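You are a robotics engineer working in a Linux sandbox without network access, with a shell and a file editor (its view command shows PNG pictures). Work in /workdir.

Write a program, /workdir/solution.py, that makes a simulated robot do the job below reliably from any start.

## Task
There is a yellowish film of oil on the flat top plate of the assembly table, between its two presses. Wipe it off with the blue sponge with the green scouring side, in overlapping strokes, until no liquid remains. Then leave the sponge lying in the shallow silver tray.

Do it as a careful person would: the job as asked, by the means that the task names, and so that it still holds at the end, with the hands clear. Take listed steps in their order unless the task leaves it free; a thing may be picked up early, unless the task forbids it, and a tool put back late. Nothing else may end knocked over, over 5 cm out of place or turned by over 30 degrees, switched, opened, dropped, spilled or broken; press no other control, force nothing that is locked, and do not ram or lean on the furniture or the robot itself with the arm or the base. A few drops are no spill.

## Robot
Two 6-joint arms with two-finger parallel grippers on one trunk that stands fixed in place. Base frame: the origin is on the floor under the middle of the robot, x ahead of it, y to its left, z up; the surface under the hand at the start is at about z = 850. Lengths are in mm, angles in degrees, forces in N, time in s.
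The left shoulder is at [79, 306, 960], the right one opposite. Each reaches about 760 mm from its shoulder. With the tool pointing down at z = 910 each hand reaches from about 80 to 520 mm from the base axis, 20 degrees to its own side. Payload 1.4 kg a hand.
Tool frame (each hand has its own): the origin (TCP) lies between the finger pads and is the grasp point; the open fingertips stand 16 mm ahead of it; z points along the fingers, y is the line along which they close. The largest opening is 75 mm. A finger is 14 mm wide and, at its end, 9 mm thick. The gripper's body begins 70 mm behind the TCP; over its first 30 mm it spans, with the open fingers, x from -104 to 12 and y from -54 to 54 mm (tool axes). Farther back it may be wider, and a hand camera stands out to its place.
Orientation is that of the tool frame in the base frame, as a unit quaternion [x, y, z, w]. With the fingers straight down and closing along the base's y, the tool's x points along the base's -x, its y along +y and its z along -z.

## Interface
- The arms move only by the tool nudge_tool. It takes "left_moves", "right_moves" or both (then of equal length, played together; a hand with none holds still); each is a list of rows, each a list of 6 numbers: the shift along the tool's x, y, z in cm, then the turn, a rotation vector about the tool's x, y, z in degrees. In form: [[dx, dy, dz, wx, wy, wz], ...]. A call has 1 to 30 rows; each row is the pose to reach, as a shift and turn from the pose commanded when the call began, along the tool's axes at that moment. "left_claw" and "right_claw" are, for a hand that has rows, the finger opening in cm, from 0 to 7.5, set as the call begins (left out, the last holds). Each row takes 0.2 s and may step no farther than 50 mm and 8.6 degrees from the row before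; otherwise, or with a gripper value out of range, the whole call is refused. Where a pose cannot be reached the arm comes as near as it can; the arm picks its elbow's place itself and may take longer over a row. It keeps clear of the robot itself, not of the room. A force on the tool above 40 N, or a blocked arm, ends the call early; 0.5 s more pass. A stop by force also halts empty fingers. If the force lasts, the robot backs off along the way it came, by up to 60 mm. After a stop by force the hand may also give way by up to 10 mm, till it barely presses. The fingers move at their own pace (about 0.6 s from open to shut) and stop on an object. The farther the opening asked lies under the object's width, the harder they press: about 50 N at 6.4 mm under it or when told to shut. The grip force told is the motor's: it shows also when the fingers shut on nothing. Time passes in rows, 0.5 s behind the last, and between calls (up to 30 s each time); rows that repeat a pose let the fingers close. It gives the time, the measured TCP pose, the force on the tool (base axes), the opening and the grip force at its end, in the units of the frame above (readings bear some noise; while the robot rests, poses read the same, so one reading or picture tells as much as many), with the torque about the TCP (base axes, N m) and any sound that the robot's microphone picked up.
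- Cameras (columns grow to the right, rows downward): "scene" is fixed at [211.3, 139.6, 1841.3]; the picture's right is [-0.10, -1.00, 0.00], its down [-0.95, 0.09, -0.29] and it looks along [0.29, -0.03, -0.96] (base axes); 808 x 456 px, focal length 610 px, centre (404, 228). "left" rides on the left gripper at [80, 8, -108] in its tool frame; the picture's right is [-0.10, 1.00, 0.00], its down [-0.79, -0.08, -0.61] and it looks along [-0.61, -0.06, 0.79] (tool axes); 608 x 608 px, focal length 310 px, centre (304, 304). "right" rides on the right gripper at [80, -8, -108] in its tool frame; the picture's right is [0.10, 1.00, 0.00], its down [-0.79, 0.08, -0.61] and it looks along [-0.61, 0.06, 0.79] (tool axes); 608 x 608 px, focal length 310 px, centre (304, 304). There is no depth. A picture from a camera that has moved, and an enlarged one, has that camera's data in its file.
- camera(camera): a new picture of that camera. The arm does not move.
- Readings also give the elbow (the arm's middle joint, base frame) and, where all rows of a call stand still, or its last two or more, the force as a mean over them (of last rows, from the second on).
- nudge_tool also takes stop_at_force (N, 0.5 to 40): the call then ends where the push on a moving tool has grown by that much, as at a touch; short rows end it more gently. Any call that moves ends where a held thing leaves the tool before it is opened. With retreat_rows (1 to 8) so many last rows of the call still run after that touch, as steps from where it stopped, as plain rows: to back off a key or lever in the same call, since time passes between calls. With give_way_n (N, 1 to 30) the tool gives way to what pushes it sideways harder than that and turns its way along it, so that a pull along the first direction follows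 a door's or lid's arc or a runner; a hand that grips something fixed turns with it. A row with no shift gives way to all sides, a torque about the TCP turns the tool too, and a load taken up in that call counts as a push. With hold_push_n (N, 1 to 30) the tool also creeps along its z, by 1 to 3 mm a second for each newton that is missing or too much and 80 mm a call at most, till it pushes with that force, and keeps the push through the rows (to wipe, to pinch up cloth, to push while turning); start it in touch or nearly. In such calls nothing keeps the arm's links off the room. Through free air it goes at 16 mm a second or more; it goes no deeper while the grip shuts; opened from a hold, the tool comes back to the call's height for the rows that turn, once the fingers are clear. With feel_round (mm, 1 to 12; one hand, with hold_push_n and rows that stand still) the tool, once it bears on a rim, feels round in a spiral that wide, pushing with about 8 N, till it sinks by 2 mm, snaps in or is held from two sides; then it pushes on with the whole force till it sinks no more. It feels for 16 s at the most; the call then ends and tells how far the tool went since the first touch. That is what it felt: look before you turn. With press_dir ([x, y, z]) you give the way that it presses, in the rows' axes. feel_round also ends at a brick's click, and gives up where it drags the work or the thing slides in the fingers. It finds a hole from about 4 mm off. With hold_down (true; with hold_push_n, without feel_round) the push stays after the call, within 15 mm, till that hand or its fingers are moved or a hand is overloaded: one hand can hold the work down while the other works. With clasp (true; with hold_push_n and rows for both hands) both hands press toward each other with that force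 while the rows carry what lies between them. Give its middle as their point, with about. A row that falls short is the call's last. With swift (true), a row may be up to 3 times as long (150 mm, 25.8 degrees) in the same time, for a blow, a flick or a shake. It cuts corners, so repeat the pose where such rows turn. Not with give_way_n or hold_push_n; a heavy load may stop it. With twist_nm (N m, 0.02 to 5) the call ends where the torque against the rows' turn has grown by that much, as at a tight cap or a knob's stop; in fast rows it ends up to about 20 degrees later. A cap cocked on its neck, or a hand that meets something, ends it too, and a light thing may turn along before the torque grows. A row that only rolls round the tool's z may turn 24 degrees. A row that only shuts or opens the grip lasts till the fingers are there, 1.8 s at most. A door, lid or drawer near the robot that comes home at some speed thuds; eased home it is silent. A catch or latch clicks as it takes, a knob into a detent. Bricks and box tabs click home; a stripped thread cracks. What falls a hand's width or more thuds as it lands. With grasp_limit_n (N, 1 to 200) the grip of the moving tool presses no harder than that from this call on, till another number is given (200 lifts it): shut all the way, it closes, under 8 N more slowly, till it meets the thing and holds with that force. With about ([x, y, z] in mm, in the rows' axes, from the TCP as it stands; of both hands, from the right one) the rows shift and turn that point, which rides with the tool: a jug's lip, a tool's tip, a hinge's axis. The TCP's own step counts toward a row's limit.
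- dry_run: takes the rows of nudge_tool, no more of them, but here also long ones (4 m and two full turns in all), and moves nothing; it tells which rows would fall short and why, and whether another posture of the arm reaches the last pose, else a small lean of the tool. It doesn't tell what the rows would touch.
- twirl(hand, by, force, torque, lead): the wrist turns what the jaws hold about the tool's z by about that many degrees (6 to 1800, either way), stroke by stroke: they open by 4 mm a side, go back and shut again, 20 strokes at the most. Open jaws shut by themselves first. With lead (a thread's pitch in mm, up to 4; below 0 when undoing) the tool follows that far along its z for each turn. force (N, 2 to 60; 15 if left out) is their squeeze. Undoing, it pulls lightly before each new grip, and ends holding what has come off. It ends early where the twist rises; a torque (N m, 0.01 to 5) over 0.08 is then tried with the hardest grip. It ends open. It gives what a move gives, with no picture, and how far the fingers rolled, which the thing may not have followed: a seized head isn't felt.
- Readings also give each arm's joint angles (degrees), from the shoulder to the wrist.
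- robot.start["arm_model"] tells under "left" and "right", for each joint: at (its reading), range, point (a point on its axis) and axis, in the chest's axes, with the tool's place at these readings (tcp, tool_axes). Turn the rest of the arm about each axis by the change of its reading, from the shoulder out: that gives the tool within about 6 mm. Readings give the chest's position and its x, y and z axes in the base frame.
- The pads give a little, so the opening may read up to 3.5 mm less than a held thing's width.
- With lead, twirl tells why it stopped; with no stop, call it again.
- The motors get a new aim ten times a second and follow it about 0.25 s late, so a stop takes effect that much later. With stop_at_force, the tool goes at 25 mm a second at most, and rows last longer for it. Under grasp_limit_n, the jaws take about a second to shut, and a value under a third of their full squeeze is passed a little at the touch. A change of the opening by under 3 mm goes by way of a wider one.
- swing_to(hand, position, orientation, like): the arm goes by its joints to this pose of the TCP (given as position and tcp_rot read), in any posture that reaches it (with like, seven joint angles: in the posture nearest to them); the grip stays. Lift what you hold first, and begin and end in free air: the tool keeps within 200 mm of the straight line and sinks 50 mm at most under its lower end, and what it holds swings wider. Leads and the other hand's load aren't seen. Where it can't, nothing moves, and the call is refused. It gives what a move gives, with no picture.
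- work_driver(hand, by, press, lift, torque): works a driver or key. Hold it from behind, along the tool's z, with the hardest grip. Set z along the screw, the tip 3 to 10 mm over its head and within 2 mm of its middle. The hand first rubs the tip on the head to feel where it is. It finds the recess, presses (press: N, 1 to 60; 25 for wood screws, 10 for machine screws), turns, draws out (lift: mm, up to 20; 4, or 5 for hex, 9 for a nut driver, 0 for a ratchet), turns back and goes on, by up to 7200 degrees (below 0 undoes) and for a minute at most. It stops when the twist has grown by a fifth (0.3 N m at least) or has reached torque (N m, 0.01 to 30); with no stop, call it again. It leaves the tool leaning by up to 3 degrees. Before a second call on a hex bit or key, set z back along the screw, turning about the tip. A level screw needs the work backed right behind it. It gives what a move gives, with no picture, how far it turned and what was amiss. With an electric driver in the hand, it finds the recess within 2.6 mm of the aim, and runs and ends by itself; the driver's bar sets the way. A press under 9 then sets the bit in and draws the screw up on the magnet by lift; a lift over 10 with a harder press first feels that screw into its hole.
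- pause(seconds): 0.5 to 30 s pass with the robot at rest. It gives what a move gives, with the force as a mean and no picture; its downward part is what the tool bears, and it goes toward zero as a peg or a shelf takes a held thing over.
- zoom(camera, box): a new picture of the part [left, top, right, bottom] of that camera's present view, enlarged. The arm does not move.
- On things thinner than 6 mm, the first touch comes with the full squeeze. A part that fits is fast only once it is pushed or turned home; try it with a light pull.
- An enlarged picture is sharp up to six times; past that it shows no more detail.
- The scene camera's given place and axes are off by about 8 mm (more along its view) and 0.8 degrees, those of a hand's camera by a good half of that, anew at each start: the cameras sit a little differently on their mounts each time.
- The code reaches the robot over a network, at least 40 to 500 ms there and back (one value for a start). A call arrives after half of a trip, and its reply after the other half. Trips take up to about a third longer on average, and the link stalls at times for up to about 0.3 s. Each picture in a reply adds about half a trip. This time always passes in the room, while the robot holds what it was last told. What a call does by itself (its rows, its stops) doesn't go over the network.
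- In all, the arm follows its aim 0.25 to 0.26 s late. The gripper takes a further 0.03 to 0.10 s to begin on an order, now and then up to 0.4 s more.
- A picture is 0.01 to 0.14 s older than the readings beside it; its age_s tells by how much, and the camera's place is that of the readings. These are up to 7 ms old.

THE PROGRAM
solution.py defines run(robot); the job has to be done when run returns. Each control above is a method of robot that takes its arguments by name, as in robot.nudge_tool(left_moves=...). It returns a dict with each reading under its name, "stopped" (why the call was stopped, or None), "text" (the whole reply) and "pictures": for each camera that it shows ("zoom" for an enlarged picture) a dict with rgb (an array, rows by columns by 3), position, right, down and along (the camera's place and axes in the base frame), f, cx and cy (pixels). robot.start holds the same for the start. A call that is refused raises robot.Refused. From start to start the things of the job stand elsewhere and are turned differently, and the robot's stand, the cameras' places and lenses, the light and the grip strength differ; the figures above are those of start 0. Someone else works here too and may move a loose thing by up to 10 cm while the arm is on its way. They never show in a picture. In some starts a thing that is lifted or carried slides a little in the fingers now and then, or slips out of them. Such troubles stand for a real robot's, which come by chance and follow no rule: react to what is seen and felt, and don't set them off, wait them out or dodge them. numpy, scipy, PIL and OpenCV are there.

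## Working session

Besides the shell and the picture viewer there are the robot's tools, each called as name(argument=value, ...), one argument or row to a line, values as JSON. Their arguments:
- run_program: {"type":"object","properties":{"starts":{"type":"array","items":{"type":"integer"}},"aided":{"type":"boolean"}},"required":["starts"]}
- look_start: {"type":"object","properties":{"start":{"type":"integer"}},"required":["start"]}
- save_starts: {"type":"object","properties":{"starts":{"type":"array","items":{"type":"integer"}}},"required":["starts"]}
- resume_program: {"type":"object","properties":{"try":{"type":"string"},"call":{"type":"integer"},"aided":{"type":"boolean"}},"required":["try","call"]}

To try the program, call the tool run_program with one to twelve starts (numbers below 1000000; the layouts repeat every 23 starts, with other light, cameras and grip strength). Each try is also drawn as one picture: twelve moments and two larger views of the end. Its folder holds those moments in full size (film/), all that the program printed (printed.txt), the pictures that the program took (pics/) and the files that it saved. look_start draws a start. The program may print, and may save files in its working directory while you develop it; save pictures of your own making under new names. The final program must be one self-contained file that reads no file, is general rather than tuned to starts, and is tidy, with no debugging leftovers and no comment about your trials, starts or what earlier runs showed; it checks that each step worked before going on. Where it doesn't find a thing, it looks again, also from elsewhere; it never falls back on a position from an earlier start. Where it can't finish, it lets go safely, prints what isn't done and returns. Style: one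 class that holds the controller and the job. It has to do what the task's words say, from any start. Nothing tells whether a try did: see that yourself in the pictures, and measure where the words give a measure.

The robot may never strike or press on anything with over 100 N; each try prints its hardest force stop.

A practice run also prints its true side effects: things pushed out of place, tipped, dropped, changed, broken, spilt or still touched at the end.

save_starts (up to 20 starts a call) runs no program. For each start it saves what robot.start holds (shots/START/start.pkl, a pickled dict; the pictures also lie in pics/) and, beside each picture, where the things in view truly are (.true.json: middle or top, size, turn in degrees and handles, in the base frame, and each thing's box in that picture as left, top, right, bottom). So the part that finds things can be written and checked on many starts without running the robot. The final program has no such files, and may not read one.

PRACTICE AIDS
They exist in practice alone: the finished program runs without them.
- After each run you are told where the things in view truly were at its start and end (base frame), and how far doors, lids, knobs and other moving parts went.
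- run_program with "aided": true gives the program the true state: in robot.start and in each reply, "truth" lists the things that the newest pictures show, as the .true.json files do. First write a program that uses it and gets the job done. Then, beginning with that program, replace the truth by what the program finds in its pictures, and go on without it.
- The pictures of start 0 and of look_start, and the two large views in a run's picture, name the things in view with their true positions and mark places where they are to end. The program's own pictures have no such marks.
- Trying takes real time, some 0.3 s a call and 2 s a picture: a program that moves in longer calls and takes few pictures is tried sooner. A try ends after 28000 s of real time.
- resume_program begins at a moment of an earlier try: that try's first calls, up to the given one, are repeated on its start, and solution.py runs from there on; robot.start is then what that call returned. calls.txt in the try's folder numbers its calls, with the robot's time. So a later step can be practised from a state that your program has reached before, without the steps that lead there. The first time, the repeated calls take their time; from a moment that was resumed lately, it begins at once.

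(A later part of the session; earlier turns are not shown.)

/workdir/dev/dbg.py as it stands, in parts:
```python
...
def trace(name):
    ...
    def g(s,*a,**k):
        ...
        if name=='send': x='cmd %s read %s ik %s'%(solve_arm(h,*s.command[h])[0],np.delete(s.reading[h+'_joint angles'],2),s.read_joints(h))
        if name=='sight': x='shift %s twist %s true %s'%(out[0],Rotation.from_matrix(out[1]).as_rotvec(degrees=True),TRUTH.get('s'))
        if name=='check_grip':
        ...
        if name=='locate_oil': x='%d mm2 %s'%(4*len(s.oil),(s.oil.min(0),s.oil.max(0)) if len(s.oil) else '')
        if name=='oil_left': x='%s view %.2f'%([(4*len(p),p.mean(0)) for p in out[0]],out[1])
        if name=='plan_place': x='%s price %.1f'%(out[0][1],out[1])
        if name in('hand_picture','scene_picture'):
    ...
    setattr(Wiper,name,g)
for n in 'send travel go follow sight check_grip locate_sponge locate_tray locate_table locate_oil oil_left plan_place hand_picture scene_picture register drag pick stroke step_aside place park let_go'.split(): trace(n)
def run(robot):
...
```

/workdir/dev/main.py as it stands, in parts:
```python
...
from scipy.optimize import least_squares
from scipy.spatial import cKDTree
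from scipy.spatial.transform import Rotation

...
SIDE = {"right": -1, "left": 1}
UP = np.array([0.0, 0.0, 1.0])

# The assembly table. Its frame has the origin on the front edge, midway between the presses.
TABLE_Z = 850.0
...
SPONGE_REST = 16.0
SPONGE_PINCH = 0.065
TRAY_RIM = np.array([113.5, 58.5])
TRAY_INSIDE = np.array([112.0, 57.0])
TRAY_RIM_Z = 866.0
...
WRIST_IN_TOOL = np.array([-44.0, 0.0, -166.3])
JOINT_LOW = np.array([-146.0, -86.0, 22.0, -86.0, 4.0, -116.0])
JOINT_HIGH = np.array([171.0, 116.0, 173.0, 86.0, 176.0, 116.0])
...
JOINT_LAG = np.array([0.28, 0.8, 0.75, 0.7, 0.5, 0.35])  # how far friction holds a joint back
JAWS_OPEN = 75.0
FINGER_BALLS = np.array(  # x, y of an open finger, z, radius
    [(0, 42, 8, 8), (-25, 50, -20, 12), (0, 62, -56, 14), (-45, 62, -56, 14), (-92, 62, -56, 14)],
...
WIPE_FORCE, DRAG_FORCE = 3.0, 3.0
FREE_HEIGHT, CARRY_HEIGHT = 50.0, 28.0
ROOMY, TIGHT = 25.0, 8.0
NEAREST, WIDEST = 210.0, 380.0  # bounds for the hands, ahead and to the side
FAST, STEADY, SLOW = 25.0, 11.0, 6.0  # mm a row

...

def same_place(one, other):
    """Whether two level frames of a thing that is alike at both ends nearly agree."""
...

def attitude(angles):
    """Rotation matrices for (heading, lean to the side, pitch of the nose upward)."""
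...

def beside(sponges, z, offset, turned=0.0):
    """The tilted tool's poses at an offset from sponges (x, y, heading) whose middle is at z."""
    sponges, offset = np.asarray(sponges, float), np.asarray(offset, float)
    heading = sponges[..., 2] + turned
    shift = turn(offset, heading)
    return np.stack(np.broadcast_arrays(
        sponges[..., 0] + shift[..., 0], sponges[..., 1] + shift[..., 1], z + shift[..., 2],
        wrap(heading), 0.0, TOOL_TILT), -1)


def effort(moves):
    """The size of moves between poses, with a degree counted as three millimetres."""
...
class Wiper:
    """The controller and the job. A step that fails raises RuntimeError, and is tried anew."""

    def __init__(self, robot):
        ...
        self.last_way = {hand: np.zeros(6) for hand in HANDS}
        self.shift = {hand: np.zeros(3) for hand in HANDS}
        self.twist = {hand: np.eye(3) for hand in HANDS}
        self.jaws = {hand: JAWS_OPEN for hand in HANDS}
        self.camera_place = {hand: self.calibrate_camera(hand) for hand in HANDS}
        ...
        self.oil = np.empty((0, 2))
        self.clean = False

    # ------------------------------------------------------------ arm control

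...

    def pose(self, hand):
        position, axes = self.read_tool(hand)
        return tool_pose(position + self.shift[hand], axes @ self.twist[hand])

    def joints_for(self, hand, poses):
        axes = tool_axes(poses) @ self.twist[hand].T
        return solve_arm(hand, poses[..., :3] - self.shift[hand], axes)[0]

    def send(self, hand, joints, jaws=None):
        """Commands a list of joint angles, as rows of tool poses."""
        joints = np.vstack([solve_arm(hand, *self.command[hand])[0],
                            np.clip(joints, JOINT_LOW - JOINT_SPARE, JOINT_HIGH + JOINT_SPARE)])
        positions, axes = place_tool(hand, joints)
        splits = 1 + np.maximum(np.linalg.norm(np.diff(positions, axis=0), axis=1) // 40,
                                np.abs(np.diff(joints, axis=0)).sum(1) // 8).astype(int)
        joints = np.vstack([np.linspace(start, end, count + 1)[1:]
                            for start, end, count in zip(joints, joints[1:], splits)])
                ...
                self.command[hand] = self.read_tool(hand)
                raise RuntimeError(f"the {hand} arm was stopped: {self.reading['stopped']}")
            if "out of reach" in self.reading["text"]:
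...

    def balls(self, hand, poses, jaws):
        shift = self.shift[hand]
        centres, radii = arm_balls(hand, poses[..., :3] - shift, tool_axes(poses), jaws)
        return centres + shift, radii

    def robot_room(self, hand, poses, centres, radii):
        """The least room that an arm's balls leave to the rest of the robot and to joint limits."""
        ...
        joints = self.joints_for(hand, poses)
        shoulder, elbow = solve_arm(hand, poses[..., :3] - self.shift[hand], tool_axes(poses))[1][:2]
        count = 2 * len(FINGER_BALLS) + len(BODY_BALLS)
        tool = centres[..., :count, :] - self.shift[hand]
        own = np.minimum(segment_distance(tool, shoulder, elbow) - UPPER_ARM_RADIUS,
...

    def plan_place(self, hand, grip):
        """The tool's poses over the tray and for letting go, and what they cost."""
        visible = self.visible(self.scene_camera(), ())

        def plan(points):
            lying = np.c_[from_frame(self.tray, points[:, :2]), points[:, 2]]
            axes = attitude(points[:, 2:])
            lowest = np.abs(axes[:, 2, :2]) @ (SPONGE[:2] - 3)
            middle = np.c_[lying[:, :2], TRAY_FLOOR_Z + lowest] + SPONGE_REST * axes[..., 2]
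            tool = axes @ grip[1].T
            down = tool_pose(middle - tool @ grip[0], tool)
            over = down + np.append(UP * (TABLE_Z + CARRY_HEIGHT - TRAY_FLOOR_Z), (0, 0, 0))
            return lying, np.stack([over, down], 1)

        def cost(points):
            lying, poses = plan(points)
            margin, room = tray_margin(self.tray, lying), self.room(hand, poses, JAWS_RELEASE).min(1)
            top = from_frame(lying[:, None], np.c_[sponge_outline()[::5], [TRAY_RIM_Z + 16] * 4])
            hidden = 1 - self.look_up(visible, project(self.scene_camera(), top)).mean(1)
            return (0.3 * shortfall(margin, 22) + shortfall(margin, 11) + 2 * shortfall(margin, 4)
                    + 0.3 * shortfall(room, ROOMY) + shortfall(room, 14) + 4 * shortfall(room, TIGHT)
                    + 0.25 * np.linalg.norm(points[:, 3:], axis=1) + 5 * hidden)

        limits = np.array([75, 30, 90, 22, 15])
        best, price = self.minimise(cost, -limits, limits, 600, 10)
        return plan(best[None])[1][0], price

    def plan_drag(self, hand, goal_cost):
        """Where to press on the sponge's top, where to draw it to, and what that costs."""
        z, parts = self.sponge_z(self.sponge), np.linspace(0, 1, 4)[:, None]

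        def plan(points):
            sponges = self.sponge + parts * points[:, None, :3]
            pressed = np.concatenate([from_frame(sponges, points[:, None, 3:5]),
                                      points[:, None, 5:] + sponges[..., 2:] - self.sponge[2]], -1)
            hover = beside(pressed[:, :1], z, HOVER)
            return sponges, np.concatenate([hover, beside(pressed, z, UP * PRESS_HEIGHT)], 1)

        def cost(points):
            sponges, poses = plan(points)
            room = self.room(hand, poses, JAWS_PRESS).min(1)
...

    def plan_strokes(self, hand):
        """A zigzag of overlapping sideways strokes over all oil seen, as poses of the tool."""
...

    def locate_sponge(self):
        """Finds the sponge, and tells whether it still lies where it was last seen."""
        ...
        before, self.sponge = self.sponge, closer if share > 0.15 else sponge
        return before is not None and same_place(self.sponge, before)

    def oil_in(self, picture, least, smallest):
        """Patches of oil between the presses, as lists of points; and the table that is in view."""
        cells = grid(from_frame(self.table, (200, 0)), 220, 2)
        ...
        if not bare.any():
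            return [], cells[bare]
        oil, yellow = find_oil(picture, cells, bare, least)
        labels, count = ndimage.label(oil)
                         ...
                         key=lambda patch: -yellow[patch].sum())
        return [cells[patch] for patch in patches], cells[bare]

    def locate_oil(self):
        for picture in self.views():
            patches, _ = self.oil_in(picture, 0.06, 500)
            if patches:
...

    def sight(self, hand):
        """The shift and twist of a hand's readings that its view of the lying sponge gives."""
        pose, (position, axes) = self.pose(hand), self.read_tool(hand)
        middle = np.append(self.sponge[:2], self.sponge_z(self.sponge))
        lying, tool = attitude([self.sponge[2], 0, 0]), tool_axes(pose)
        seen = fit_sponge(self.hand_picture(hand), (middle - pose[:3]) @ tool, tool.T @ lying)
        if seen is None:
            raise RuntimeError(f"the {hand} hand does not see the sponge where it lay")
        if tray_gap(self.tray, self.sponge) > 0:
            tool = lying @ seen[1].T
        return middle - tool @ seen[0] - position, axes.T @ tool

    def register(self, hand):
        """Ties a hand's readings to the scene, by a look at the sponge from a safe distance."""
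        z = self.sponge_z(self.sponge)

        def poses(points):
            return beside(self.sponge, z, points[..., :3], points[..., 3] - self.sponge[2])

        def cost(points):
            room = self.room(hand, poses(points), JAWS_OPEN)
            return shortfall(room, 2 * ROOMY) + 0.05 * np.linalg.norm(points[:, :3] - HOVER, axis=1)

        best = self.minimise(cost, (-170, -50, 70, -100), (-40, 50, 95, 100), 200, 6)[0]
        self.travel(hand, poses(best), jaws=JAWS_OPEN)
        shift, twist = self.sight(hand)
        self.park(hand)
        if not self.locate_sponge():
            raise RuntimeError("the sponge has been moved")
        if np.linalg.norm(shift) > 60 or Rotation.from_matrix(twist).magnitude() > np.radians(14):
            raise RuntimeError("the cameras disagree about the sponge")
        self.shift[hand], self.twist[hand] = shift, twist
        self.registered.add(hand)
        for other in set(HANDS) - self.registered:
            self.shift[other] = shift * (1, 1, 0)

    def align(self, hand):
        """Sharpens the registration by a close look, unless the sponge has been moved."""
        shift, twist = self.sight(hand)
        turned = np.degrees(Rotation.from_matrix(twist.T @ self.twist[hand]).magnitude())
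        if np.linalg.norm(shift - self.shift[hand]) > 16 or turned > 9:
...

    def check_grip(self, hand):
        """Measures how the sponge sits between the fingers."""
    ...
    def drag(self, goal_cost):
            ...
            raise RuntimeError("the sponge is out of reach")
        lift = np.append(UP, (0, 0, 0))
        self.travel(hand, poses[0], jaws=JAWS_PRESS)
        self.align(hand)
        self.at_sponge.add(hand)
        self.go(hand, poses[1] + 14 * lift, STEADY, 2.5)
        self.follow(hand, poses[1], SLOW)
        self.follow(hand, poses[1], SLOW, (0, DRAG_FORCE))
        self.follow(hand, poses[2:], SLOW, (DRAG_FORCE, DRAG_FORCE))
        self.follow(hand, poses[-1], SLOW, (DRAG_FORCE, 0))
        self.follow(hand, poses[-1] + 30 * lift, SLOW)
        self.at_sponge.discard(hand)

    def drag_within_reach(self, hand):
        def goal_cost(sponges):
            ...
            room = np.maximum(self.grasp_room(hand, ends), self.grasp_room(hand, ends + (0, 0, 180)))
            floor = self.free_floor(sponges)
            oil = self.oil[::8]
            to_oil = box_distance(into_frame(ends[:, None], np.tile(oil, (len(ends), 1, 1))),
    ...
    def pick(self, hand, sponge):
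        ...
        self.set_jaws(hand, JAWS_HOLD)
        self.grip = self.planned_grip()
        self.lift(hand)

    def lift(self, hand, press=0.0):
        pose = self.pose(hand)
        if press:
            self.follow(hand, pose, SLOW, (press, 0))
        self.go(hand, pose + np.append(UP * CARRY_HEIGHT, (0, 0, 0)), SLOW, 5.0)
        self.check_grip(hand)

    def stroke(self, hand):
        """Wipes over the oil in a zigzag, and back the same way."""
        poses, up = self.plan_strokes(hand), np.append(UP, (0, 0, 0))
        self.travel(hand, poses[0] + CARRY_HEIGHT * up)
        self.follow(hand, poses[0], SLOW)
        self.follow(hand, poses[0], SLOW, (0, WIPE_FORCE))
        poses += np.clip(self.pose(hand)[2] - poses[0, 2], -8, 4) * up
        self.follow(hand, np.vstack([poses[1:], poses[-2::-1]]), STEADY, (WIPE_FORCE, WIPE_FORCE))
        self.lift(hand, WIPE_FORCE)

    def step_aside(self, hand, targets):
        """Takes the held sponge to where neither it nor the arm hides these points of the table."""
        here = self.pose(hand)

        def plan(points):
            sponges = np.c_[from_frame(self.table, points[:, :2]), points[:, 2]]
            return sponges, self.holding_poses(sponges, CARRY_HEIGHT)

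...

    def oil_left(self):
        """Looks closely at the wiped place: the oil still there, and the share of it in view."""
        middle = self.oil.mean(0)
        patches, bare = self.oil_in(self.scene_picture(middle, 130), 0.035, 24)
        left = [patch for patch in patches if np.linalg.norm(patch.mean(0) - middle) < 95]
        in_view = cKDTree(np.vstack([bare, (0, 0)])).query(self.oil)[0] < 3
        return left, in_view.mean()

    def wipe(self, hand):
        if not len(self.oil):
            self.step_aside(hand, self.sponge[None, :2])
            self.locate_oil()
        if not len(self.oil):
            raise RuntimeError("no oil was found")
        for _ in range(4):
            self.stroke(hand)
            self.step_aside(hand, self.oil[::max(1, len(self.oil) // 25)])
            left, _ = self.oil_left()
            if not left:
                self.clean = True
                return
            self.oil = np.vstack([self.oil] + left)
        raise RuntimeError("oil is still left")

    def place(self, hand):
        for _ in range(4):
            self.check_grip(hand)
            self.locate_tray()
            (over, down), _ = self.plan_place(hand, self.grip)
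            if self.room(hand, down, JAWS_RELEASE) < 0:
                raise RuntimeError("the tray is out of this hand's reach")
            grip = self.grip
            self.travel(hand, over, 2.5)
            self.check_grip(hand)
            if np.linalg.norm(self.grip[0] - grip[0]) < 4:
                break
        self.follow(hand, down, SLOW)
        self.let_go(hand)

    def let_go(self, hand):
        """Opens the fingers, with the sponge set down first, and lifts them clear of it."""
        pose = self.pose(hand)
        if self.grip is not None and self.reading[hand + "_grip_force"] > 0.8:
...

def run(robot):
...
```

```bash
cd /workdir; cut -c1-200 runs/019_start15/printed.txt | head -70; tail -45 runs/015_start17/dbg.txt | cut -c1-250
```

```text
out 22 [60.9 35.9 34.6] cmd [61.7 35.1 35.3] rd [61.4 34.7 35.8] [-0.8 -0.1 -0.3] -0.3 F-8
slow 30 [62.4 39.9 29.1] cmd [63.2 40.5 28.2] rd [62.3 40.1 28.9] [-1.6  3.4  0.1] -0.2 F-1
slow 37 [60.9 35.9 34.6] cmd [60.2 35.1 35.3] rd [61.4 34.7 35.4] [ 0.6 -1.  -0.1] 0.2 F-1
out 50 [63.5 31.  36.9] cmd [64.3 30.2 37.6] rd [62.8 32.3 36.4] [-1.2  0.   0.2] 0.2 F-8
slow 57 [64.9 35.  31.5] cmd [65.7 35.7 30.4] rd [64.6 36.3 30.7] [-1.5  0.6 -3.3] -3.4 F-4
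slow 65 [63.5 31.  36.9] cmd [62.6 30.2 37.6] rd [63.4 30.7 37.4] [-0.8 -0.3  1.2] 1.5 F-2
out 79 [65.7 26.6 39.1] cmd [66.5 25.8 39.8] rd [66.4 25.1 40.2] [-0.4  0.2  0.2] 0.5 F-5
slow 86 [67.1 30.8 33.5] cmd [67.9 31.6 32.5] rd [66.6 32.7 32.4] [-1.3  0.7 -4.9] -5.0 F-1
slow 94 [65.7 26.6 39.1] cmd [64.8 25.8 39.8] rd [65.3 26.6 39.2] [-0.6  0.9  4.3] 4.1 F2
out 108 [60.9 35.9 34.6] cmd [61.7 35.1 35.3] rd [60.8 35.9 34.8] [-1.1  0.7  0.4] 0.3 F-6
swing 111 [62.4 39.9 29.1] cmd [63.2 40.3 28.7] rd [62.3 40.2 28.9] [-0.8  1.6  0.2] -0.5 F0
swing 114 [60.9 35.9 34.6] cmd [60.1 35.1 35.3] rd [61.6 35.7 35.1] [-1.3 -1.2 -7.9] -7.4 F0
out 127 [63.5 31.  36.9] cmd [64.3 30.2 37.6] rd [63.  31.8 36.6] [-1.1  0.1  0. ] 0.2 F-8
swing 130 [64.9 35.  31.5] cmd [65.7 35.5 30.9] rd [65.4 34.7 31.8] [-1.6  1.6 -3.6] -3.6 F-5
swing 133 [63.5 31.  36.9] cmd [62.7 30.2 37.6] rd [63.7 31.  37.5] [-1.3 -1.6 -6. ] -4.5 F2
out 147 [65.7 26.6 39.1] cmd [66.5 25.8 39.8] rd [65.3 27.3 38.8] [-0.3 -0.4  0.1] 0.3 F-6
swing 150 [67.1 30.8 33.5] cmd [67.9 31.5 32.6] rd [67.1 32.3 32.2] [-1.6  2.1 -6.9] -7.2 F1
swing 154 [65.7 26.6 39.1] cmd [64.9 25.8 39.8] rd [65.4 26.2 39.6] [-0.9 -2.4  0.7] 3.7 F4
231.2 travel r want [423.5  20.2 916.   42.6  -7.1  48.5] err [-1.8 -0.5 -1.1  0.4  0.1 -0. ] room 54
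231.2 check_grip r off [ 2.   0.5 -0.8] rot [0.1 0.4 0.5] grip 55.6/3.7 believed [442.6  39.  909.3  43.1  -6.6   4.9] true [442.   21.  904.   45.5 922. ]
236.3  follow r err [ 0.4  0.   0.2  0.   0.2 -0.3] press  F [-3.3, -0.5, -0.7] true [465.  -31.  907.   61.7 926. ]
236.3 travel r want [454.9 -42.5 918.3  60.9  -8.1  44.9] err [ 0.4  0.   0.2  0.   0.2 -0.3] room 76
236.3 check_grip r off [ 2.2  0.8 -0.4] rot [-0.2 -0.3  0.7] grip 55.6/3.5 believed [469.2 -17.9 911.4  60.7  -8.2   1.4] true [465.  -31.  907.   61.7 926. ]
236.3  check_grip r off [ 2.4  0.7 -0.5] rot [-0.3 -0.3  0.7] grip 55.6/3.5 believed [469.4 -17.7 911.4  60.7  -8.2   1.4] true [465.  -31.  907.   61.7 926. ]
236.3  locate_tray   [700.   60.8 147.5] true [701.  45. 147.]
236.3  plan_place r [645.   57.8 886.2  57.8 -12.4  53.6] price 12.2
249.8   follow r err [ 1.9  0.5  0.5 -0.5 -0.   0.4] press  F [-15.6, -8.0, -1.8] true [646.   62.  884.   58.3 905. ]
249.8  travel r want [645.   57.8 910.2  57.8 -12.4  53.6] err [ 1.9  0.5  0.5 -0.5 -0.   0.4] room 17
249.8  check_grip r off [ 2.4  0.5 -3.1] rot [-1.6  1.8 -2.5] grip 55.6/3.7 believed [663.4  83.1 905.8  56.1 -10.3   7.8] true [646.   62.  884.   58.6 905. ]
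Trying anew: the right arm was stopped: stopped in row 2 (right hand): the force on the tool passed its limit at 40 N (the readings are from after the stop); the commanded pose is now the measured one.
252.5  follow r err [ 1.8  2.7 17.9 -0.3 -1.1  1.8] press  F [2.3, 1.2, 0.1] true [648.   65.  883.   60.9 904. ]
256.3  follow r err [-1.9  0.6 28.3 -0.4 -1.3  2.3] press  F [-11.4, -5.2, -3.3] true [650.   65.  875.   58.7 897. ]
256.3 let_go r 
273.1   follow r err [-2.2  0.  -0.4 -0.1  0.2  1.6] press  F [-1.1, 2.2, -0.3] true [650.   65.  875.   58.7 897. ]
273.1  travel r want [ 216.  -380.   935.3   13.2    0.     5.1] err [-2.2  0.  -0.4 -0.1  0.2  1.6] room 72
274.0 park r 
274.0 locate_tray   [700.   60.8 147.5] true [701.  45. 147.]
274.0 locate_sponge   [653.   82.7  62. ] true [650.   65.  875.   58.7 897. ] margin 1.0 truemargin -2.2
300.1    follow l err [-0.7  0.7 -0.5  0.1  0.   0.2] press  F [-5.8, 6.1, -2.4] true [650.   65.  875.   58.7 897. ]
300.1   travel l want [530.4  -4.9 960.3  16.4   0.   44. ] err [-0.7  0.7 -0.5  0.1  0.   0.2] room 49
300.1   sight l shift [ 8.8 16.7  5. ] twist [-0.  0. -0.] true [650.   65.  875.   58.7 897. ]
321.1     follow l err [ 0.2  0.6  1.7 -0.1 -0.8 -1.1] press  F [-1.8, -2.1, -1.4] true [650.   65.  875.   58.7 897. ]
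321.1    travel l want [228.9 380.  944.5 -29.3   0.    0. ] err [ 0.2  0.6  1.7 -0.1 -0.8 -1.1] room 72
322.0   park l 
322.0   locate_sponge   [653.   82.7  62. ] true [650.   65.  875.   58.7 897. ] margin 1.0 truemargin -2.2
322.0  register l 
342.5   follow l err [ 3.7 -0.9  7.2 -0.1 -1.3  0.6] press  F [-0.6, 0.1, 1.0] true [650.   65.  875.   58.7 897. ]
343.6  travel l want [582.3  48.6 932.   19.9   0.   44. ] err [-0.8 -1.7 -1.5 -0.3  0.3 -0.5] room 25
343.6  sight l shift [ 4.6 18.6  0.1] twist [-0.  0. -0.] true [650.   65.  875.   58.7 897. ]
346.8   follow l err [-5.9  2.   1.7 -0.2 -0.5  0.1] press  F [-4.6, 2.5, 0.8] true [650.   65.  875.   58.7 897. ]
347.9  go l want [620.   62.2 910.   19.9   0.   44. ] err [-11.8   5.7 -15.9  -0.1   1.7  -1.5] room 6
349.4  follow l err [-2.6  2.  -6.9 -0.1  0.6 -0. ] press  F [0.0, 0.9, 0.9] true [655.   68.  870.   59.1 886. ]
351.1  follow l err [-8.7  3.3 -9.3 -0.2  1.2 -1.8] press (0, 3.0) F [0.1, -0.6, 0.1] true [655.   65.  872.   51.2 890. ]
353.6  follow l err [ -6.5  -1.2 -12.7  -0.3   0.9  -2. ] press (3.0, 3.0) F [7.5, -5.8, 1.5] true [656.   66.  872.   49.5 890. ]
355.3  follow l err [-1.   0.4 -4.6  0.   0.2 -0.5] press (3.0, 0) F [-0.8, 0.6, -2.5] true [661.  70. 870.  50. 886.]
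357.4  follow l err [ 0.5 -0.1 -3.1 -0.2  0.2 -0.2] press  F [-6.3, 4.3, -1.8] true [661.   70.  870.   49.1 886. ]
357.4 drag   
380.1   follow l err [-1.9 -0.5 -3.6 -0.1 -0.3 -0.5] press  F [-1.7, -1.1, -1.2] true [661.   70.  870.   49.1 886. ]
380.1  travel l want [226.3 378.8 949.  -22.9   0.    2.9] err [-1.9 -0.5 -3.6 -0.1 -0.3 -0.5] room 76
381.0 park l 
381.0 locate_tray   [700.   61.8 147.5] true [701.  45. 147.]
381.0 locate_sponge   [660.   85.7  49. ] true [661.   70.  870.   49.1 886. ] margin 5.2 truemargin 5.8
The oil is wiped off and the sponge lies in the tray.
```

```bash
cd /workdir/dev; cp -r parts parts_bak1; grep -n "left the tool" ../runs/015_start1/*.txt | cut -c1-400; cat > e1.py <<'EOF'
from edit import *
# ---- constants
sub(A,"JOINT_LOW = np.array([-146.0, -86.0, 22.0, -86.0, 4.0, -116.0])","JOINT_LOW = np.array([-146.0, -86.0, 31.0, -86.0, 4.0, -116.0])  # keeps the elbow bent")
sub(A,"JAWS_OPEN = 75.0\n","JOINT_DOUBT = np.array([0.6, 0.6, 0.6, 2.5, 2.5, 2.5])  # how far a joint's reading may be off\nSCENE_DOUBT = np.array([15.0, 15.0])\nJAWS_OPEN = 75.0\n")
sub(A,"FREE_HEIGHT, CARRY_HEIGHT = 50.0, 28.0","FREE_HEIGHT, CARRY_HEIGHT = 50.0, 38.0")
sub(A,"FAST, STEADY, SLOW = 25.0, 11.0, 6.0  # mm a row","FAST, STEADY, SLOW, CREEP = 25.0, 11.0, 6.0, 1.5  # mm a row")
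sub(A,"UP = np.array([0.0, 0.0, 1.0])\n","UP = np.array([0.0, 0.0, 1.0])\nRISE = np.append(UP, (0, 0, 0))\n")
sub(A,"SPONGE_PINCH = 0.065\n","SPONGE_PINCH = 0.065\nSPONGE_TIPPING = 30.0  # how far friction shifts the bearing point of a sponge drawn by its top\n")
# ---- geometry
sub(B,"def beside(sponges, z, offset, turned=0.0):","def beside(sponges, z, offset, tilt=TOOL_TILT):")
sub(B,'''    heading = sponges[..., 2] + turned
    shift = turn(offset, heading)
''','''    shift = turn(offset, sponges[..., 2])
''')
sub(B,"        wrap(heading), 0.0, TOOL_TILT), -1)","        wrap(sponges[..., 2]), 0.0, tilt), -1)")
sub(B,'''def effort(moves):''','''def sight_error(sight, offset, shift):
    """How far a hand's view of the sponge is from the scene camera's, in place and in turn, if
    its joints' readings are off by the offset and the scene is off by the shift."""
    position, axes = place_tool(sight["hand"], sight["joints"] + offset)
    turned = Rotation.from_matrix(axes @ sight["seen"][1] @ sight["lying"].T)
    return (position + shift + axes @ sight["seen"][0] - sight["middle"],
            turned.as_rotvec(degrees=True) * sight["flat"])


def effort(moves):''')
# ---- class
sub(D,'''        self.shift = {hand: np.zeros(3) for hand in HANDS}
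        self.twist = {hand: np.eye(3) for hand in HANDS}
''','''        self.offset = {hand: np.zeros(6) for hand in HANDS}
        self.shift, self.sights = np.zeros(3), []
''')
block(D,"    def pose(self, hand):","    def send(",'''    def pose(self, hand):
        position, axes = place_tool(hand, self.read_joints(hand) + self.offset[hand])
        return tool_pose(position + self.shift, axes)

    def joints_for(self, hand, poses):
        return solve_arm(hand, poses[..., :3] - self.shift, tool_axes(poses))[0] - self.offset[hand]

''')
sub(D,'''        """Commands a list of joint angles, as rows of tool poses."""''','''        """Commands a list of joint angles, as rows of tool poses. An elbow that is nearly
        straight is moved slowly, or the hand would dip."""''')
sub(D,'''        positions, axes = place_tool(hand, joints)
        splits = 1 + np.maximum(np.linalg.norm(np.diff(positions, axis=0), axis=1) // 40,
                                np.abs(np.diff(joints, axis=0)).sum(1) // 8).astype(int)
''','''        steps, shifts = np.abs(np.diff(joints, axis=0)), np.diff(place_tool(hand, joints)[0], axis=0)
        elbow_pace = np.interp((joints[1:, 2] + joints[:-1, 2]) / 2, (34, 50, 70), (0.3, 1.2, 8))
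        splits = 1 + np.max([np.linalg.norm(shifts, axis=1) / 40, steps.sum(1) / 8,
                             steps[:, 2] / elbow_pace], 0).astype(int)
''')
sub(D,'''                raise RuntimeError(f"the {hand} arm was stopped: {self.reading['stopped']}")''',
'''                raise InterruptedError(f"the {hand} arm was stopped: {self.reading['stopped']}")''')
block(D,"    def balls(self","    def robot_room",'''    def balls(self, hand, poses, jaws):
        centres, radii = arm_balls(hand, poses[..., :3] - self.shift, tool_axes(poses), jaws)
        return centres + self.shift, radii

''')
sub(D,"poses[..., :3] - self.shift[hand], tool_axes(poses))[1][:2]","poses[..., :3] - self.shift, tool_axes(poses))[1][:2]")
sub(D,"centres[..., :count, :] - self.shift[hand]","centres[..., :count, :] - self.shift")
block(D,"    def plan_place(","    def plan_strokes(",'''    def plan_place(self, hand, grip):
        """The tool's poses over the tray and for letting go, and what they cost."""
        visible = self.visible(self.scene_camera(), ())

        def plan(points):
            lying = np.c_[from_frame(self.tray, points[:, :2]), points[:, 2]]
            axes, gap = attitude(points[:, 2:5]), points[:, 5]
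            lowest = np.abs(axes[:, 2, :2]) @ (SPONGE[:2] - 3)
            middle = np.c_[lying[:, :2], TRAY_FLOOR_Z + lowest + gap] + SPONGE_REST * axes[..., 2]
            tool = axes @ grip[1].T
            down = tool_pose(middle - tool @ grip[0], tool)
            outward = down[:, :2] - ARM_BASE[:2] * (1, SIDE[hand])
            way = np.c_[-0.25 * outward / np.linalg.norm(outward, axis=1)[:, None], 1 + 0 * gap]
            over = down.copy()
            over[:, :3] += way * (TABLE_Z + CARRY_HEIGHT - TRAY_FLOOR_Z - gap)[:, None]
            return lying, np.stack([over, down], 1)

        def cost(points):
            lying, poses = plan(points)
            margin, room = tray_margin(self.tray, lying), self.room(hand, poses, JAWS_RELEASE).min(1)
            top = from_frame(lying[:, None], np.c_[sponge_outline()[::5], [TRAY_RIM_Z + 16] * 4])
            hidden = 1 - self.look_up(visible, project(self.scene_camera(), top)).mean(1)
            return (0.3 * shortfall(margin, 22) + shortfall(margin, 11) + 2 * shortfall(margin, 4)
                    + 0.3 * shortfall(room, ROOMY) + shortfall(room, 14) + 4 * shortfall(room, TIGHT)
                    + 0.25 * np.linalg.norm(points[:, 3:5], axis=1) + 0.5 * points[:, 5] + 5 * hidden)

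        limits = np.array([75, 30, 90, 22, 15])
        best, price = self.minimise(cost, (*-limits, 0), (*limits, 12), 600, 11)
        return plan(best[None])[1][0], price

    def plan_drag(self, hand, goal_cost):
        """Where to press on the sponge's top, where to draw it to, and what that costs."""
        z, parts = self.sponge_z(self.sponge), np.linspace(0, 1, 4)[:, None]

        def plan(points):
            sponges, tilt = self.sponge + parts * points[:, None, :3], TOOL_TILT + points[:, 6:]
            pressed = np.concatenate([from_frame(sponges, points[:, None, 3:5]),
                                      points[:, None, 5:6] + sponges[..., 2:] - self.sponge[2]], -1)
            return sponges, np.concatenate([beside(pressed[:, :1], z, HOVER, tilt),
                                            beside(pressed, z, UP * PRESS_HEIGHT, tilt)], 1)

        def cost(points):
            sponges, poses = plan(points)
            room = self.room(hand, poses, JAWS_PRESS).min(1)
            tips = points[:, None, 3:5] + turn([(6, 20), (6, -20)], points[:, 5:6] - self.sponge[2])
            on_top = (SPONGE[:2] - np.abs(tips)).min((1, 2))
            pull = points[:, :2] / (np.linalg.norm(points[:, :2], axis=1)[:, None] + 1)
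            lean = SPONGE_TIPPING * turn(pull[:, None], -sponges[..., 2])
            bearing = np.maximum(tips.min(1)[:, None] + lean, -tips.max(1)[:, None] - lean)
            upright = (SPONGE[:2] - bearing).min((1, 2))
            return (0.5 * shortfall(room, 1.3 * ROOMY) + 3 * shortfall(room, 14)
                    + 2 * shortfall(on_top, 10) + 3 * shortfall(upright, 10)
                    + 0.08 * np.linalg.norm(points[:, 3:5], axis=1) + 0.1 * np.abs(points[:, 6])
                    + 0.03 * np.linalg.norm(points[:, :3] * [1, 1, 2], axis=1) + goal_cost(sponges))

        limits = np.array([170, 170, 75, 34, 20, 110, 10])
        best, price = self.minimise(cost, -limits, limits, 360, 12)
        return plan(best[None])[1][0], price

''')
block(D,"    def sight(self","    def check_grip(",'''    def sight(self, hand):
        """A hand's look at the lying sponge, beside what the scene camera has seen of it."""
        pose, joints = self.pose(hand), self.read_joints(hand)
        middle = np.append(self.sponge[:2], self.sponge_z(self.sponge))
        lying, tool = attitude([self.sponge[2], 0, 0]), tool_axes(pose)
        seen = fit_sponge(self.hand_picture(hand), (middle - pose[:3]) @ tool, tool.T @ lying)
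        if seen is None:
            raise RuntimeError(f"the {hand} hand does not see the sponge where it lay")
        return {"hand": hand, "joints": joints, "seen": seen, "middle": middle, "lying": lying,
                "flat": tray_gap(self.tray, self.sponge) > 0}

    def accept(self, sight, most_shift, most_turn):
        """Fits the joints' offsets and the scene's shift anew, with most weight on this look."""
        hand = sight["hand"]
        moved, turned = map(np.linalg.norm, sight_error(sight, self.offset[hand], self.shift))
        if moved > most_shift or turned > most_turn:
            self.registered.discard(hand)
            self.sights = [old for old in self.sights if old["hand"] != hand]
            raise RuntimeError("the sponge is not where it lay")
        self.sights = [old for old in self.sights if old["flat"]] + [sight]
        doubts = np.concatenate([JOINT_DOUBT, JOINT_DOUBT, SCENE_DOUBT])

        def unpack(values):
            return dict(zip(HANDS, values[:12].reshape(2, 6))), np.append(values[12:], 0)

        def misfit(values):
            (offsets, shift), errors = unpack(values), [values / doubts]
            for each in self.sights:
                place, rotation = sight_error(each, offsets[each["hand"]], shift)
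                errors += [place / (0.6 if each is sight else 2.5), rotation / 0.9]
            return np.concatenate(errors)

        self.offset, self.shift = unpack(least_squares(misfit, 0 * doubts).x)
        self.registered.add(hand)

    def register(self, hand):
        """Ties a hand's readings to the scene, by a look at the sponge from a safe distance."""
        z, wanted = self.sponge_z(self.sponge), HOVER + self.random.uniform((-30, -15, 15), (0, 15, 35))

        def poses(points):
            headings = np.c_[np.tile(self.sponge[:2], (len(points), 1)), points[:, 3]]
            return beside(headings, z, points[:, :3])

        def cost(points):
            room = self.room(hand, poses(points), JAWS_OPEN)
            return shortfall(room, 2 * ROOMY) + 0.05 * np.linalg.norm(points[:, :3] - wanted, axis=1)

        best = self.minimise(cost, (-170, -50, 70, -100), (-40, 50, 95, 100), 200, 6)[0]
        self.travel(hand, poses(best[None])[0], jaws=JAWS_OPEN)
        sight = self.sight(hand)
        self.park(hand)
        if not self.locate_sponge():
            raise RuntimeError("the sponge has been moved")
        self.accept(sight, 60, 14)

    def align(self, hand):
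        """Sharpens the registration by a close look, unless the sponge has been moved."""
        self.accept(self.sight(hand), 14, 8)

''')
EOF
python e1.py; ./mk.sh; python - <<'EOF'
import re
s=open('/workdir/dev/t2.py').read()
s=s.replace("line='drag %s %.0f room %.0f from %s by %s'%(k[0],pl[k][1],w.room(k,p,36).min(),p[1,[0,1,3]],(p[-1]-p[1])[[0,1,3]])","line='drag %s %.0f room %.0f from %s at %s by %s J3 %.0f'%(k[0],pl[k][1],w.room(k,p,36).min(),p[1,[0,1,3,5]],into_frame(w.sponge,p[1,:2]),(p[-1]-p[1])[[0,1,3]],w.joints_for(k,p)[:,2].min())")
s=s.replace("print('%2d %s price","gap=(sponge_slab(-16)@S.T+mid)[:,2].min()-854; print('J3 %s gap %.0f'%(w.joints_for(h,P[h][0])[:,2],gap),'%2d %s price")
s=s.replace("for n in range(23):","for n in (map(int,sys.argv[1:]) if sys.argv[1:] else range(23)):")
open('/workdir/dev/t2.py','w').write(s)
EOF
(python t2.py 0 1 2 3 4 5 6 7 8 9 10 11 > o1.txt &  python t2.py 12 13 14 15 16 17 18 19 20 21 22 > o2.txt; wait); cat o1.txt o2.txt | cut -d'|' -f1,2
```

```text
../runs/015_start1/dbg.txt:34:Trying anew: the right arm was stopped: stopped in row 1 (right hand): the held thing left the tool; the commanded pose is now the measured one.
../runs/015_start1/printed.txt:1:Trying anew: the right arm was stopped: stopped in row 1 (right hand): the held thing left the tool; the commanded pose is now the measured one.
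J3 [36. 38.] gap -0  0 r price   4/  6 margin 21 room [25. 25.] ang [ 82. -16.   2.] | grasp  32  
J3 [55. 56.] gap 0  1 r price   0/ 10 margin 23 room [43. 36.] ang [47.  0. -0.] | grasp  28  
J3 [35. 35.] gap 0  2 r price  10/2924 margin  9 room [20. 18.] ang [7. 7. 9.] | grasp  12 drag r 6 room 31 from [493. -56.  90.  51.] at [-25.   1.] by [-88. -25. -14.] J3 76 
J3 [71. 73.] gap 0  3 r price   6/  3 margin  9 room [68. 35.] ang [-1.  0.  1.] | grasp -1463 drag r 8 room 33 from [498. 136.  88.  50.] at [-10.   6.] by [-100.  -29.  -75.] J3 40 
J3 [47. 49.] gap 0  4 r price   5/  9 margin  9 room [70. 37.] ang [ 4. -0. -0.] | grasp -22 drag r 5 room 33 from [463.  92.  91.  51.] at [ 1. 16.] by [-82. -28.  30.] J3 69 
J3 [53. 54.] gap -0  5 r price   1/ 56 margin 22 room [27. 25.] ang [8. 5. 1.] | grasp   2 drag r 2 room 34 from [442. -16.  93.  49.] at [ 0. -1.] by [-27. -32.  10.] J3 87 
J3 [46. 46.] gap 0  6 r price   6/ 46 margin  9 room [32. 30.] ang [3. 0. 3.] | grasp -934 drag r 8 room 33 from [525.  41.  90.  51.] at [-24.   8.] by [-133.  -33.  -73.] J3 53 
J3 [66. 67.] gap 0  7 r price   5/  8 margin  9 room [62. 36.] ang [4. 0. 0.] | grasp  32  
J3 [40. 41.] gap -0  8 r price   6/160 margin  9 room [41. 31.] ang [26.  1.  2.] | grasp -19 drag r 4 room 33 from [460. -10.  90.  50.] at [ -1. -14.] by [-53. -29.  22.] J3 83 
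J3 [72. 73.] gap 0  9 r price   6/  9 margin  9 room [67. 41.] ang [ 7.  0. -1.] | grasp  29  
J3 [45. 45.] gap 1 10 r price   7/603 margin 12 room [26. 25.] ang [ 29. -13.   5.] | grasp -1408 drag r 8 room 32 from [554.  85.  80.  51.] at [-23.   6.] by [-112.  -73.  -75.] J3 38 
J3 [38. 38.] gap 3 11 r price  11/2947 margin  9 room [26. 22.] ang [-19.   8.   9.] | grasp   7 drag r 2 room 34 from [590.  22.  69.  48.] at [-2. -9.] by [-22. -30.   6.] J3 43 
J3 [38. 39.] gap -0 12 r price   2/ 90 margin 22 room [25. 25.] ang [32. -7.  1.] | grasp -766 drag l 5 room 35 from [566.  61.  25.  44.] at [-0.  0.] by [-119.   -9.  -60.] J3 57 
J3 [49. 51.] gap -0 13 r price   2/ 26 margin 22 room [26. 25.] ang [ 54. -10.  -1.] | grasp -10 drag r 3 room 33 from [342. 118.  49.  47.] at [-1. -1.] by [ 22. -70.  38.] J3 104 
J3 [45. 46.] gap -0 14 l price  13/  0 margin 23 room [28. 27.] ang [10.  0.  0.] | grasp -28 drag r 4 room 33 from [526. 131.  76.  50.] at [-15.  -4.] by [-45. -44.  24.] J3 41 
J3 [37. 37.] gap -0 15 r price   5/ 12 margin 22 room [27. 25.] ang [ 70. -17.   8.] | grasp -23 drag r 6 room 33 from [532.  37.  92.  48.] at [ 3. 20.] by [-104.  -29.   27.] J3 38 
J3 [37. 38.] gap 0 16 l price   7/  0 margin 23 room [27. 26.] ang [-32.   0.  -0.] | grasp -20 drag r 4 room 32 from [469. 145.  87.  51.] at [-4.  4.] by [-51. -53.  11.] J3 58 
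J3 [35. 34.] gap -0 17 r price  11/ 20 margin  9 room [14. 14.] ang [57. -0.  9.] | grasp -362 drag r 6 room 33 from [503.  39.  90.  49.] at [-15.   3.] by [-100.  -27.  -52.] J3 63 
J3 [40. 41.] gap -0 18 r price   0/ 98 margin 22 room [39. 36.] ang [16.  0.  0.] | grasp   7 drag r 2 room 34 from [559.  22.  75.  46.] at [-1. -1.] by [-57. -29.   6.] J3 52 
J3 [49. 50.] gap -0 19 l price   5/  0 margin 23 room [34. 28.] ang [-47.   0.   0.] | grasp -17 drag r 3 room 33 from [448.  97.  75.  50.] at [9. 4.] by [-36. -49.  13.] J3 85 
J3 [37. 38.] gap -0 20 r price   1/  0 margin 22 room [26. 28.] ang [-4.  0.  3.] | grasp -188 drag r 3 room 35 from [446. 173.  84.  45.] at [-6. -9.] by [-41. -40.  15.] J3 46 
J3 [36. 37.] gap 0 21 r price   7/728 margin  9 room [25. 25.] ang [31. -3.  5.] | grasp  10 drag r 5 room 33 from [453.  43.  86.  50.] at [-28. -11.] by [-14. -52.  -3.] J3 87 
J3 [37. 37.] gap -0 22 r price   8/  7 margin 13 room [28. 25.] ang [ 69. -22.   8.] | grasp -125 drag r 2 room 36 from [492. 133.  70.  46.] at [ 2. -1.] by [-25. -28.  11.] J3 56 
```

```bash
cd /workdir/dev; cat > e2.py <<'EOF'
from edit import *
block(D,"        lift = np.append(UP, (0, 0, 0))","    def drag_within_reach",'''        self.travel(hand, poses[0], jaws=JAWS_PRESS)
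        self.align(hand)
        self.at_sponge.add(hand)
        self.go(hand, poses[1] + 16 * RISE, STEADY, 2.5)
        self.follow(hand, poses[1], 2 * CREEP)
        self.follow(hand, poses[1], SLOW, (0, DRAG_FORCE))
        self.follow(hand, poses[2:], SLOW, (DRAG_FORCE, DRAG_FORCE))
        self.follow(hand, poses[-1], SLOW, (DRAG_FORCE, 0))
        self.let_go(hand)

''')
sub(D,"            floor = self.free_floor(sponges)\n","            floor = np.maximum(self.free_floor(sponges), tray_margin(self.tray, sponges))\n")
block(D,"        self.grip = self.planned_grip()\n        self.lift(hand)","    def step_aside",'''        self.grip = self.planned_grip()

    def clearance(self, hand):
        """How far the held sponge's lowest point is above the table."""
        pose = self.pose(hand)
        corners = sponge_slab(-SPONGE_REST) @ self.grip[1].T + self.grip[0]
        return carry_points(pose[:3], tool_axes(pose), corners)[:, 2].min() - TABLE_Z

    def lift(self, hand):
        rise = CARRY_HEIGHT - self.clearance(hand)
        if rise > 8:
            pose = self.pose(hand)
            self.go(hand, pose + np.append(turn((-0.15 * rise, 0, rise), pose[3]), (0, 0, 0)), SLOW, 5.0)
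        self.check_grip(hand)

    def stroke(self, hand):
        """Wipes over the oil in a zigzag, and back the same way."""
        poses = self.plan_strokes(hand)
        self.travel(hand, poses[0] + CARRY_HEIGHT * RISE)
        self.follow(hand, poses[0], SLOW)
        self.follow(hand, poses[0], SLOW, (0, WIPE_FORCE))
        poses += np.clip(self.pose(hand)[2] - poses[0, 2], -8, 4) * RISE
        self.follow(hand, np.vstack([poses[1:], poses[-2::-1]]), STEADY, (WIPE_FORCE, WIPE_FORCE))
        self.follow(hand, self.pose(hand), SLOW, (WIPE_FORCE, 0))
        self.lift(hand)

''')
block(D,"    def wipe(self","\n\ndef run(robot)",'''    def wipe(self, hand):
        """Wipes until a clear view shows no oil."""
        if not len(self.oil):
            self.step_aside(hand, self.sponge[None, :2])
            self.locate_oil()
        if not len(self.oil):
            raise RuntimeError("no oil was found")
        for _ in range(4):
            self.stroke(hand)
            self.step_aside(hand, self.oil[::max(1, len(self.oil) // 25)])
            if not self.oil_left():
                self.clean = True
                return
        raise RuntimeError("oil is still left")

    def place(self, hand):
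        """Lays the sponge into the tray; plans anew if it slides or the tray moves on the way."""
        self.locate_tray()
        for _ in range(4):
            grip, tray = self.grip, self.tray
            (over, down), _ = self.plan_place(hand, grip)
            if self.room(hand, down, JAWS_RELEASE) < 0:
                raise RuntimeError(f"the tray is out of the {hand} hand's reach")
            self.travel(hand, over, 2.5)
            self.check_grip(hand)
            self.locate_tray()
            if np.linalg.norm(self.grip[0] - grip[0]) < 4 and same_place(self.tray, tray):
                break
        self.follow(hand, down, CREEP)
        self.follow(hand, down - np.clip(self.pose(hand)[2] - down[2], 0, 10) * RISE, CREEP)
        self.let_go(hand)

    def use_sponge(self, hand):
        """Wipes with the held sponge and puts it away; goes on after a stop if it is still held."""
        for _ in range(4):
            try:
                self.lift(hand)
                if not self.clean:
                    self.wipe(hand)
                self.place(hand)
                return
            except InterruptedError as stop:
                print(f"Checking the grip: {stop}.")
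                if self.grip is None:
                    return

    def set_down(self, hand):
        """Lowers a held sponge to the table, or to the tray if it is over that."""
        pose = self.pose(hand)
        axes = tool_axes(pose)
        sponge = np.append(pose[:2] + (axes @ self.grip[0])[:2], angles_of(axes @ self.grip[1])[0])
        astride = tray_gap(self.tray, sponge) < 0 and tray_margin(self.tray, sponge) < 0
        ground = TRAY_RIM_Z if astride else self.sponge_z(sponge) - SPONGE_REST
        self.follow(hand, pose - max(TABLE_Z + self.clearance(hand) - ground, 0) * RISE, 2 * CREEP)

    def let_go(self, hand):
        """Opens the fingers if they hold the sponge, and lifts them clear of it."""
        self.grip = None
        if self.jaws[hand] == JAWS_HOLD:
            self.set_jaws(hand, JAWS_RELEASE)
        pose = self.pose(hand)
        rise = TABLE_Z + SPONGE_REST + HOVER[2] - pose[2]
        if rise > 10:
            self.follow(hand, pose + np.append(turn((-0.3 * rise, 0, rise), pose[3]), (0, 0, 0)), SLOW)
        self.at_sponge.discard(hand)

    def withdraw(self):
        """Leaves both hands empty and out of the way."""
        for hand in sorted(set(HANDS) - self.parked, key=HANDS.index):
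            if hand in self.at_sponge:
                if self.grip is not None and self.reading[hand + "_grip_force"] > 0.8:
                    self.set_down(hand)
                self.let_go(hand)
            self.park(hand)

    def survey(self):
        """Looks at the table with the hands out of the way."""
        self.stored = False
        if self.table is None:
            self.locate_table()
            self.parked = {hand for hand in HANDS
                           if self.hiding(hand, self.pose(hand)[None], self.work_area()) < 0.2}
        self.withdraw()
        self.locate_tray()
        self.locate_sponge()
        self.stored = tray_margin(self.tray, self.sponge) > 0
        if not len(self.oil):
            self.locate_oil()
        elif self.clean and self.oil_left():
            self.clean = False

    def advance(self):
        """Does the next part of the job."""
        if self.clean and tray_gap(self.tray, self.sponge) < -10:
            self.drag_into_tray()
            return
        prices = {hand: self.plan_place(hand, self.planned_grip())[1] for hand in HANDS}
        hand = min(HANDS, key=lambda hand: prices[hand] - 5 * (hand == "right"))
        ways = self.sponge + [(0, 0, 0), (0, 0, 180)]
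        if self.grasp_room(hand, ways).max() < 18:
            self.drag_within_reach(hand)
        elif hand not in self.registered:
            self.register(hand)
        else:
            self.pick(hand, ways[self.grasp_room(hand, ways).argmax()])
            self.use_sponge(hand)

    def run(self):
        for last in np.arange(20) >= 17:
            try:
                self.survey()
                if last or (self.clean and self.stored):
                    break
                self.advance()
            except (RuntimeError, InterruptedError, self.robot.Refused) as setback:
                print(f"Trying anew: {setback}.")
        print("The oil is wiped off." if self.clean else "Not done: the oil is not wiped off.")
        print("The sponge lies in the tray." if self.stored
              else "Not done: the sponge does not lie in the tray.")
''')
block(D,"    def oil_left(self):","    def wipe(",'''    def oil_left(self):
        """Looks closely at the wiped place, and notes oil that is still there."""
        middle = self.oil.mean(0)
        patches = self.oil_in(self.scene_picture(middle, 130), 0.035, 24)
        left = [patch for patch in patches if np.linalg.norm(patch.mean(0) - middle) < 95]
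        self.oil = np.vstack([self.oil] + left)
        return bool(left)

''')
sub(D,'"""Patches of oil between the presses, as lists of points; and the table that is in view."""','"""Patches of oil between the presses, as lists of points, the plainest first."""')
sub(D,"            return [], cells[bare]\n","            return []\n")
sub(D,"        return [cells[patch] for patch in patches], cells[bare]\n","        return [cells[patch] for patch in patches]\n")
sub(D,"            patches, _ = self.oil_in(picture, 0.06, 500)","            patches = self.oil_in(picture, 0.06, 500)")
sub(D,"        self.clean = False\n\n    # ---","        self.clean = self.stored = False\n\n    # ---")
sub(A,"from scipy.spatial import cKDTree\n","")
sub(D,'A step that fails raises RuntimeError, and is tried anew."""','A step that fails raises an error, and is tried anew."""')
s=open('dbg.py').read()
s=s.replace("""        if name=='sight': x='shift %s twist %s true %s'%(out[0],Rotation.from_matrix(out[1]).as_rotvec(degrees=True),TRUTH.get('s'))""",
"""        if name=='sight': x='err %s %s true %s'%(*sight_error(out,s.offset[h],s.shift),TRUTH.get('s'))
        if name=='accept': k=a[0]['hand']; x='off %s shift %s resid %s'%(s.offset[k],s.shift,sight_error(a[0],s.offset[k],s.shift))
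        if name=='oil_in': x=str([(4*len(p),p.mean(0)) for p in out])""")
s=s.replace("""        if name=='oil_left': x='%s view %.2f'%([(4*len(p),p.mean(0)) for p in out[0]],out[1])\n""","        if name=='oil_left': x=str(out)\n")
s=s.replace("'send travel go follow sight ","'send travel go follow sight accept oil_in set_down ")
open('dbg.py','w').write(s)
EOF
python e2.py; ./mk.sh dbg; python -c "import main"; python -m pyflakes main.py 2>/dev/null | head
```

```text
(no output)
```

```bash
cd /workdir/dev; cat > e3.py <<'EOF'
from edit import *
block(B,"def same_place(","def attitude",'''def same_place(one, other, tolerance):
    """Whether two level frames of a thing that is alike at both ends nearly agree."""
    return max(np.linalg.norm(one[:2] - other[:2]), abs(wrap(one[2] - other[2], 180))) < tolerance


''')
sub(D,"same_place(self.sponge, before)","same_place(self.sponge, before, 5)")
sub(D,'''    def locate_sponge(self):''','''    def tray_moved(self):
        """Tells whether the tray, of which an arm may hide a part, is seen at another place."""
        tray, score = find_tray(self.scene_picture(), self.tray, 120)
        return score > 0.25 and not same_place(tray, self.tray, 10)

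    def locate_sponge(self):''')
block(D,"        self.locate_tray()\n        for _ in range(4):\n            grip, tray","        self.follow(hand, down, CREEP)",'''        for _ in range(4):
            self.locate_tray()
            grip, ((over, down), _) = self.grip, self.plan_place(hand, self.grip)
            if self.room(hand, down, JAWS_RELEASE) < 0:
                raise RuntimeError(f"the tray is out of the {hand} hand's reach")
            self.travel(hand, over, 2.5)
            self.check_grip(hand)
            if np.linalg.norm(self.grip[0] - grip[0]) < 4 and not self.tray_moved():
                break
            self.step_aside(hand, from_frame(self.tray, grid((0, 0), 100, 50).reshape(-1, 2)))
        else:
            raise RuntimeError("the sponge could not be brought over the tray")
''')
s=open('dbg.py').read()
s=s.replace("        if name=='oil_in':","        if name=='tray_moved': x='%s %s'%(out,find_tray(LOG[-1][3],s.tray,120))\n        if name=='oil_in':")
s=s.replace("x=str([(4*len(p),p.mean(0)) for p in out])","x=str([(4*len(p),p.mean(0)) for p in out])+(' view %.2f'%s.look_up(a[0]['seen'],project(a[0],np.c_[s.oil,0*s.oil[:,0]+850])).mean() if len(s.oil) else '')")
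s=s.replace("oil_in set_down ","oil_in set_down tray_moved ")
open('dbg.py','w').write(s)
EOF
python e3.py; ./mk.sh dbg; python -c "import main"
```

```text
(no output)
```

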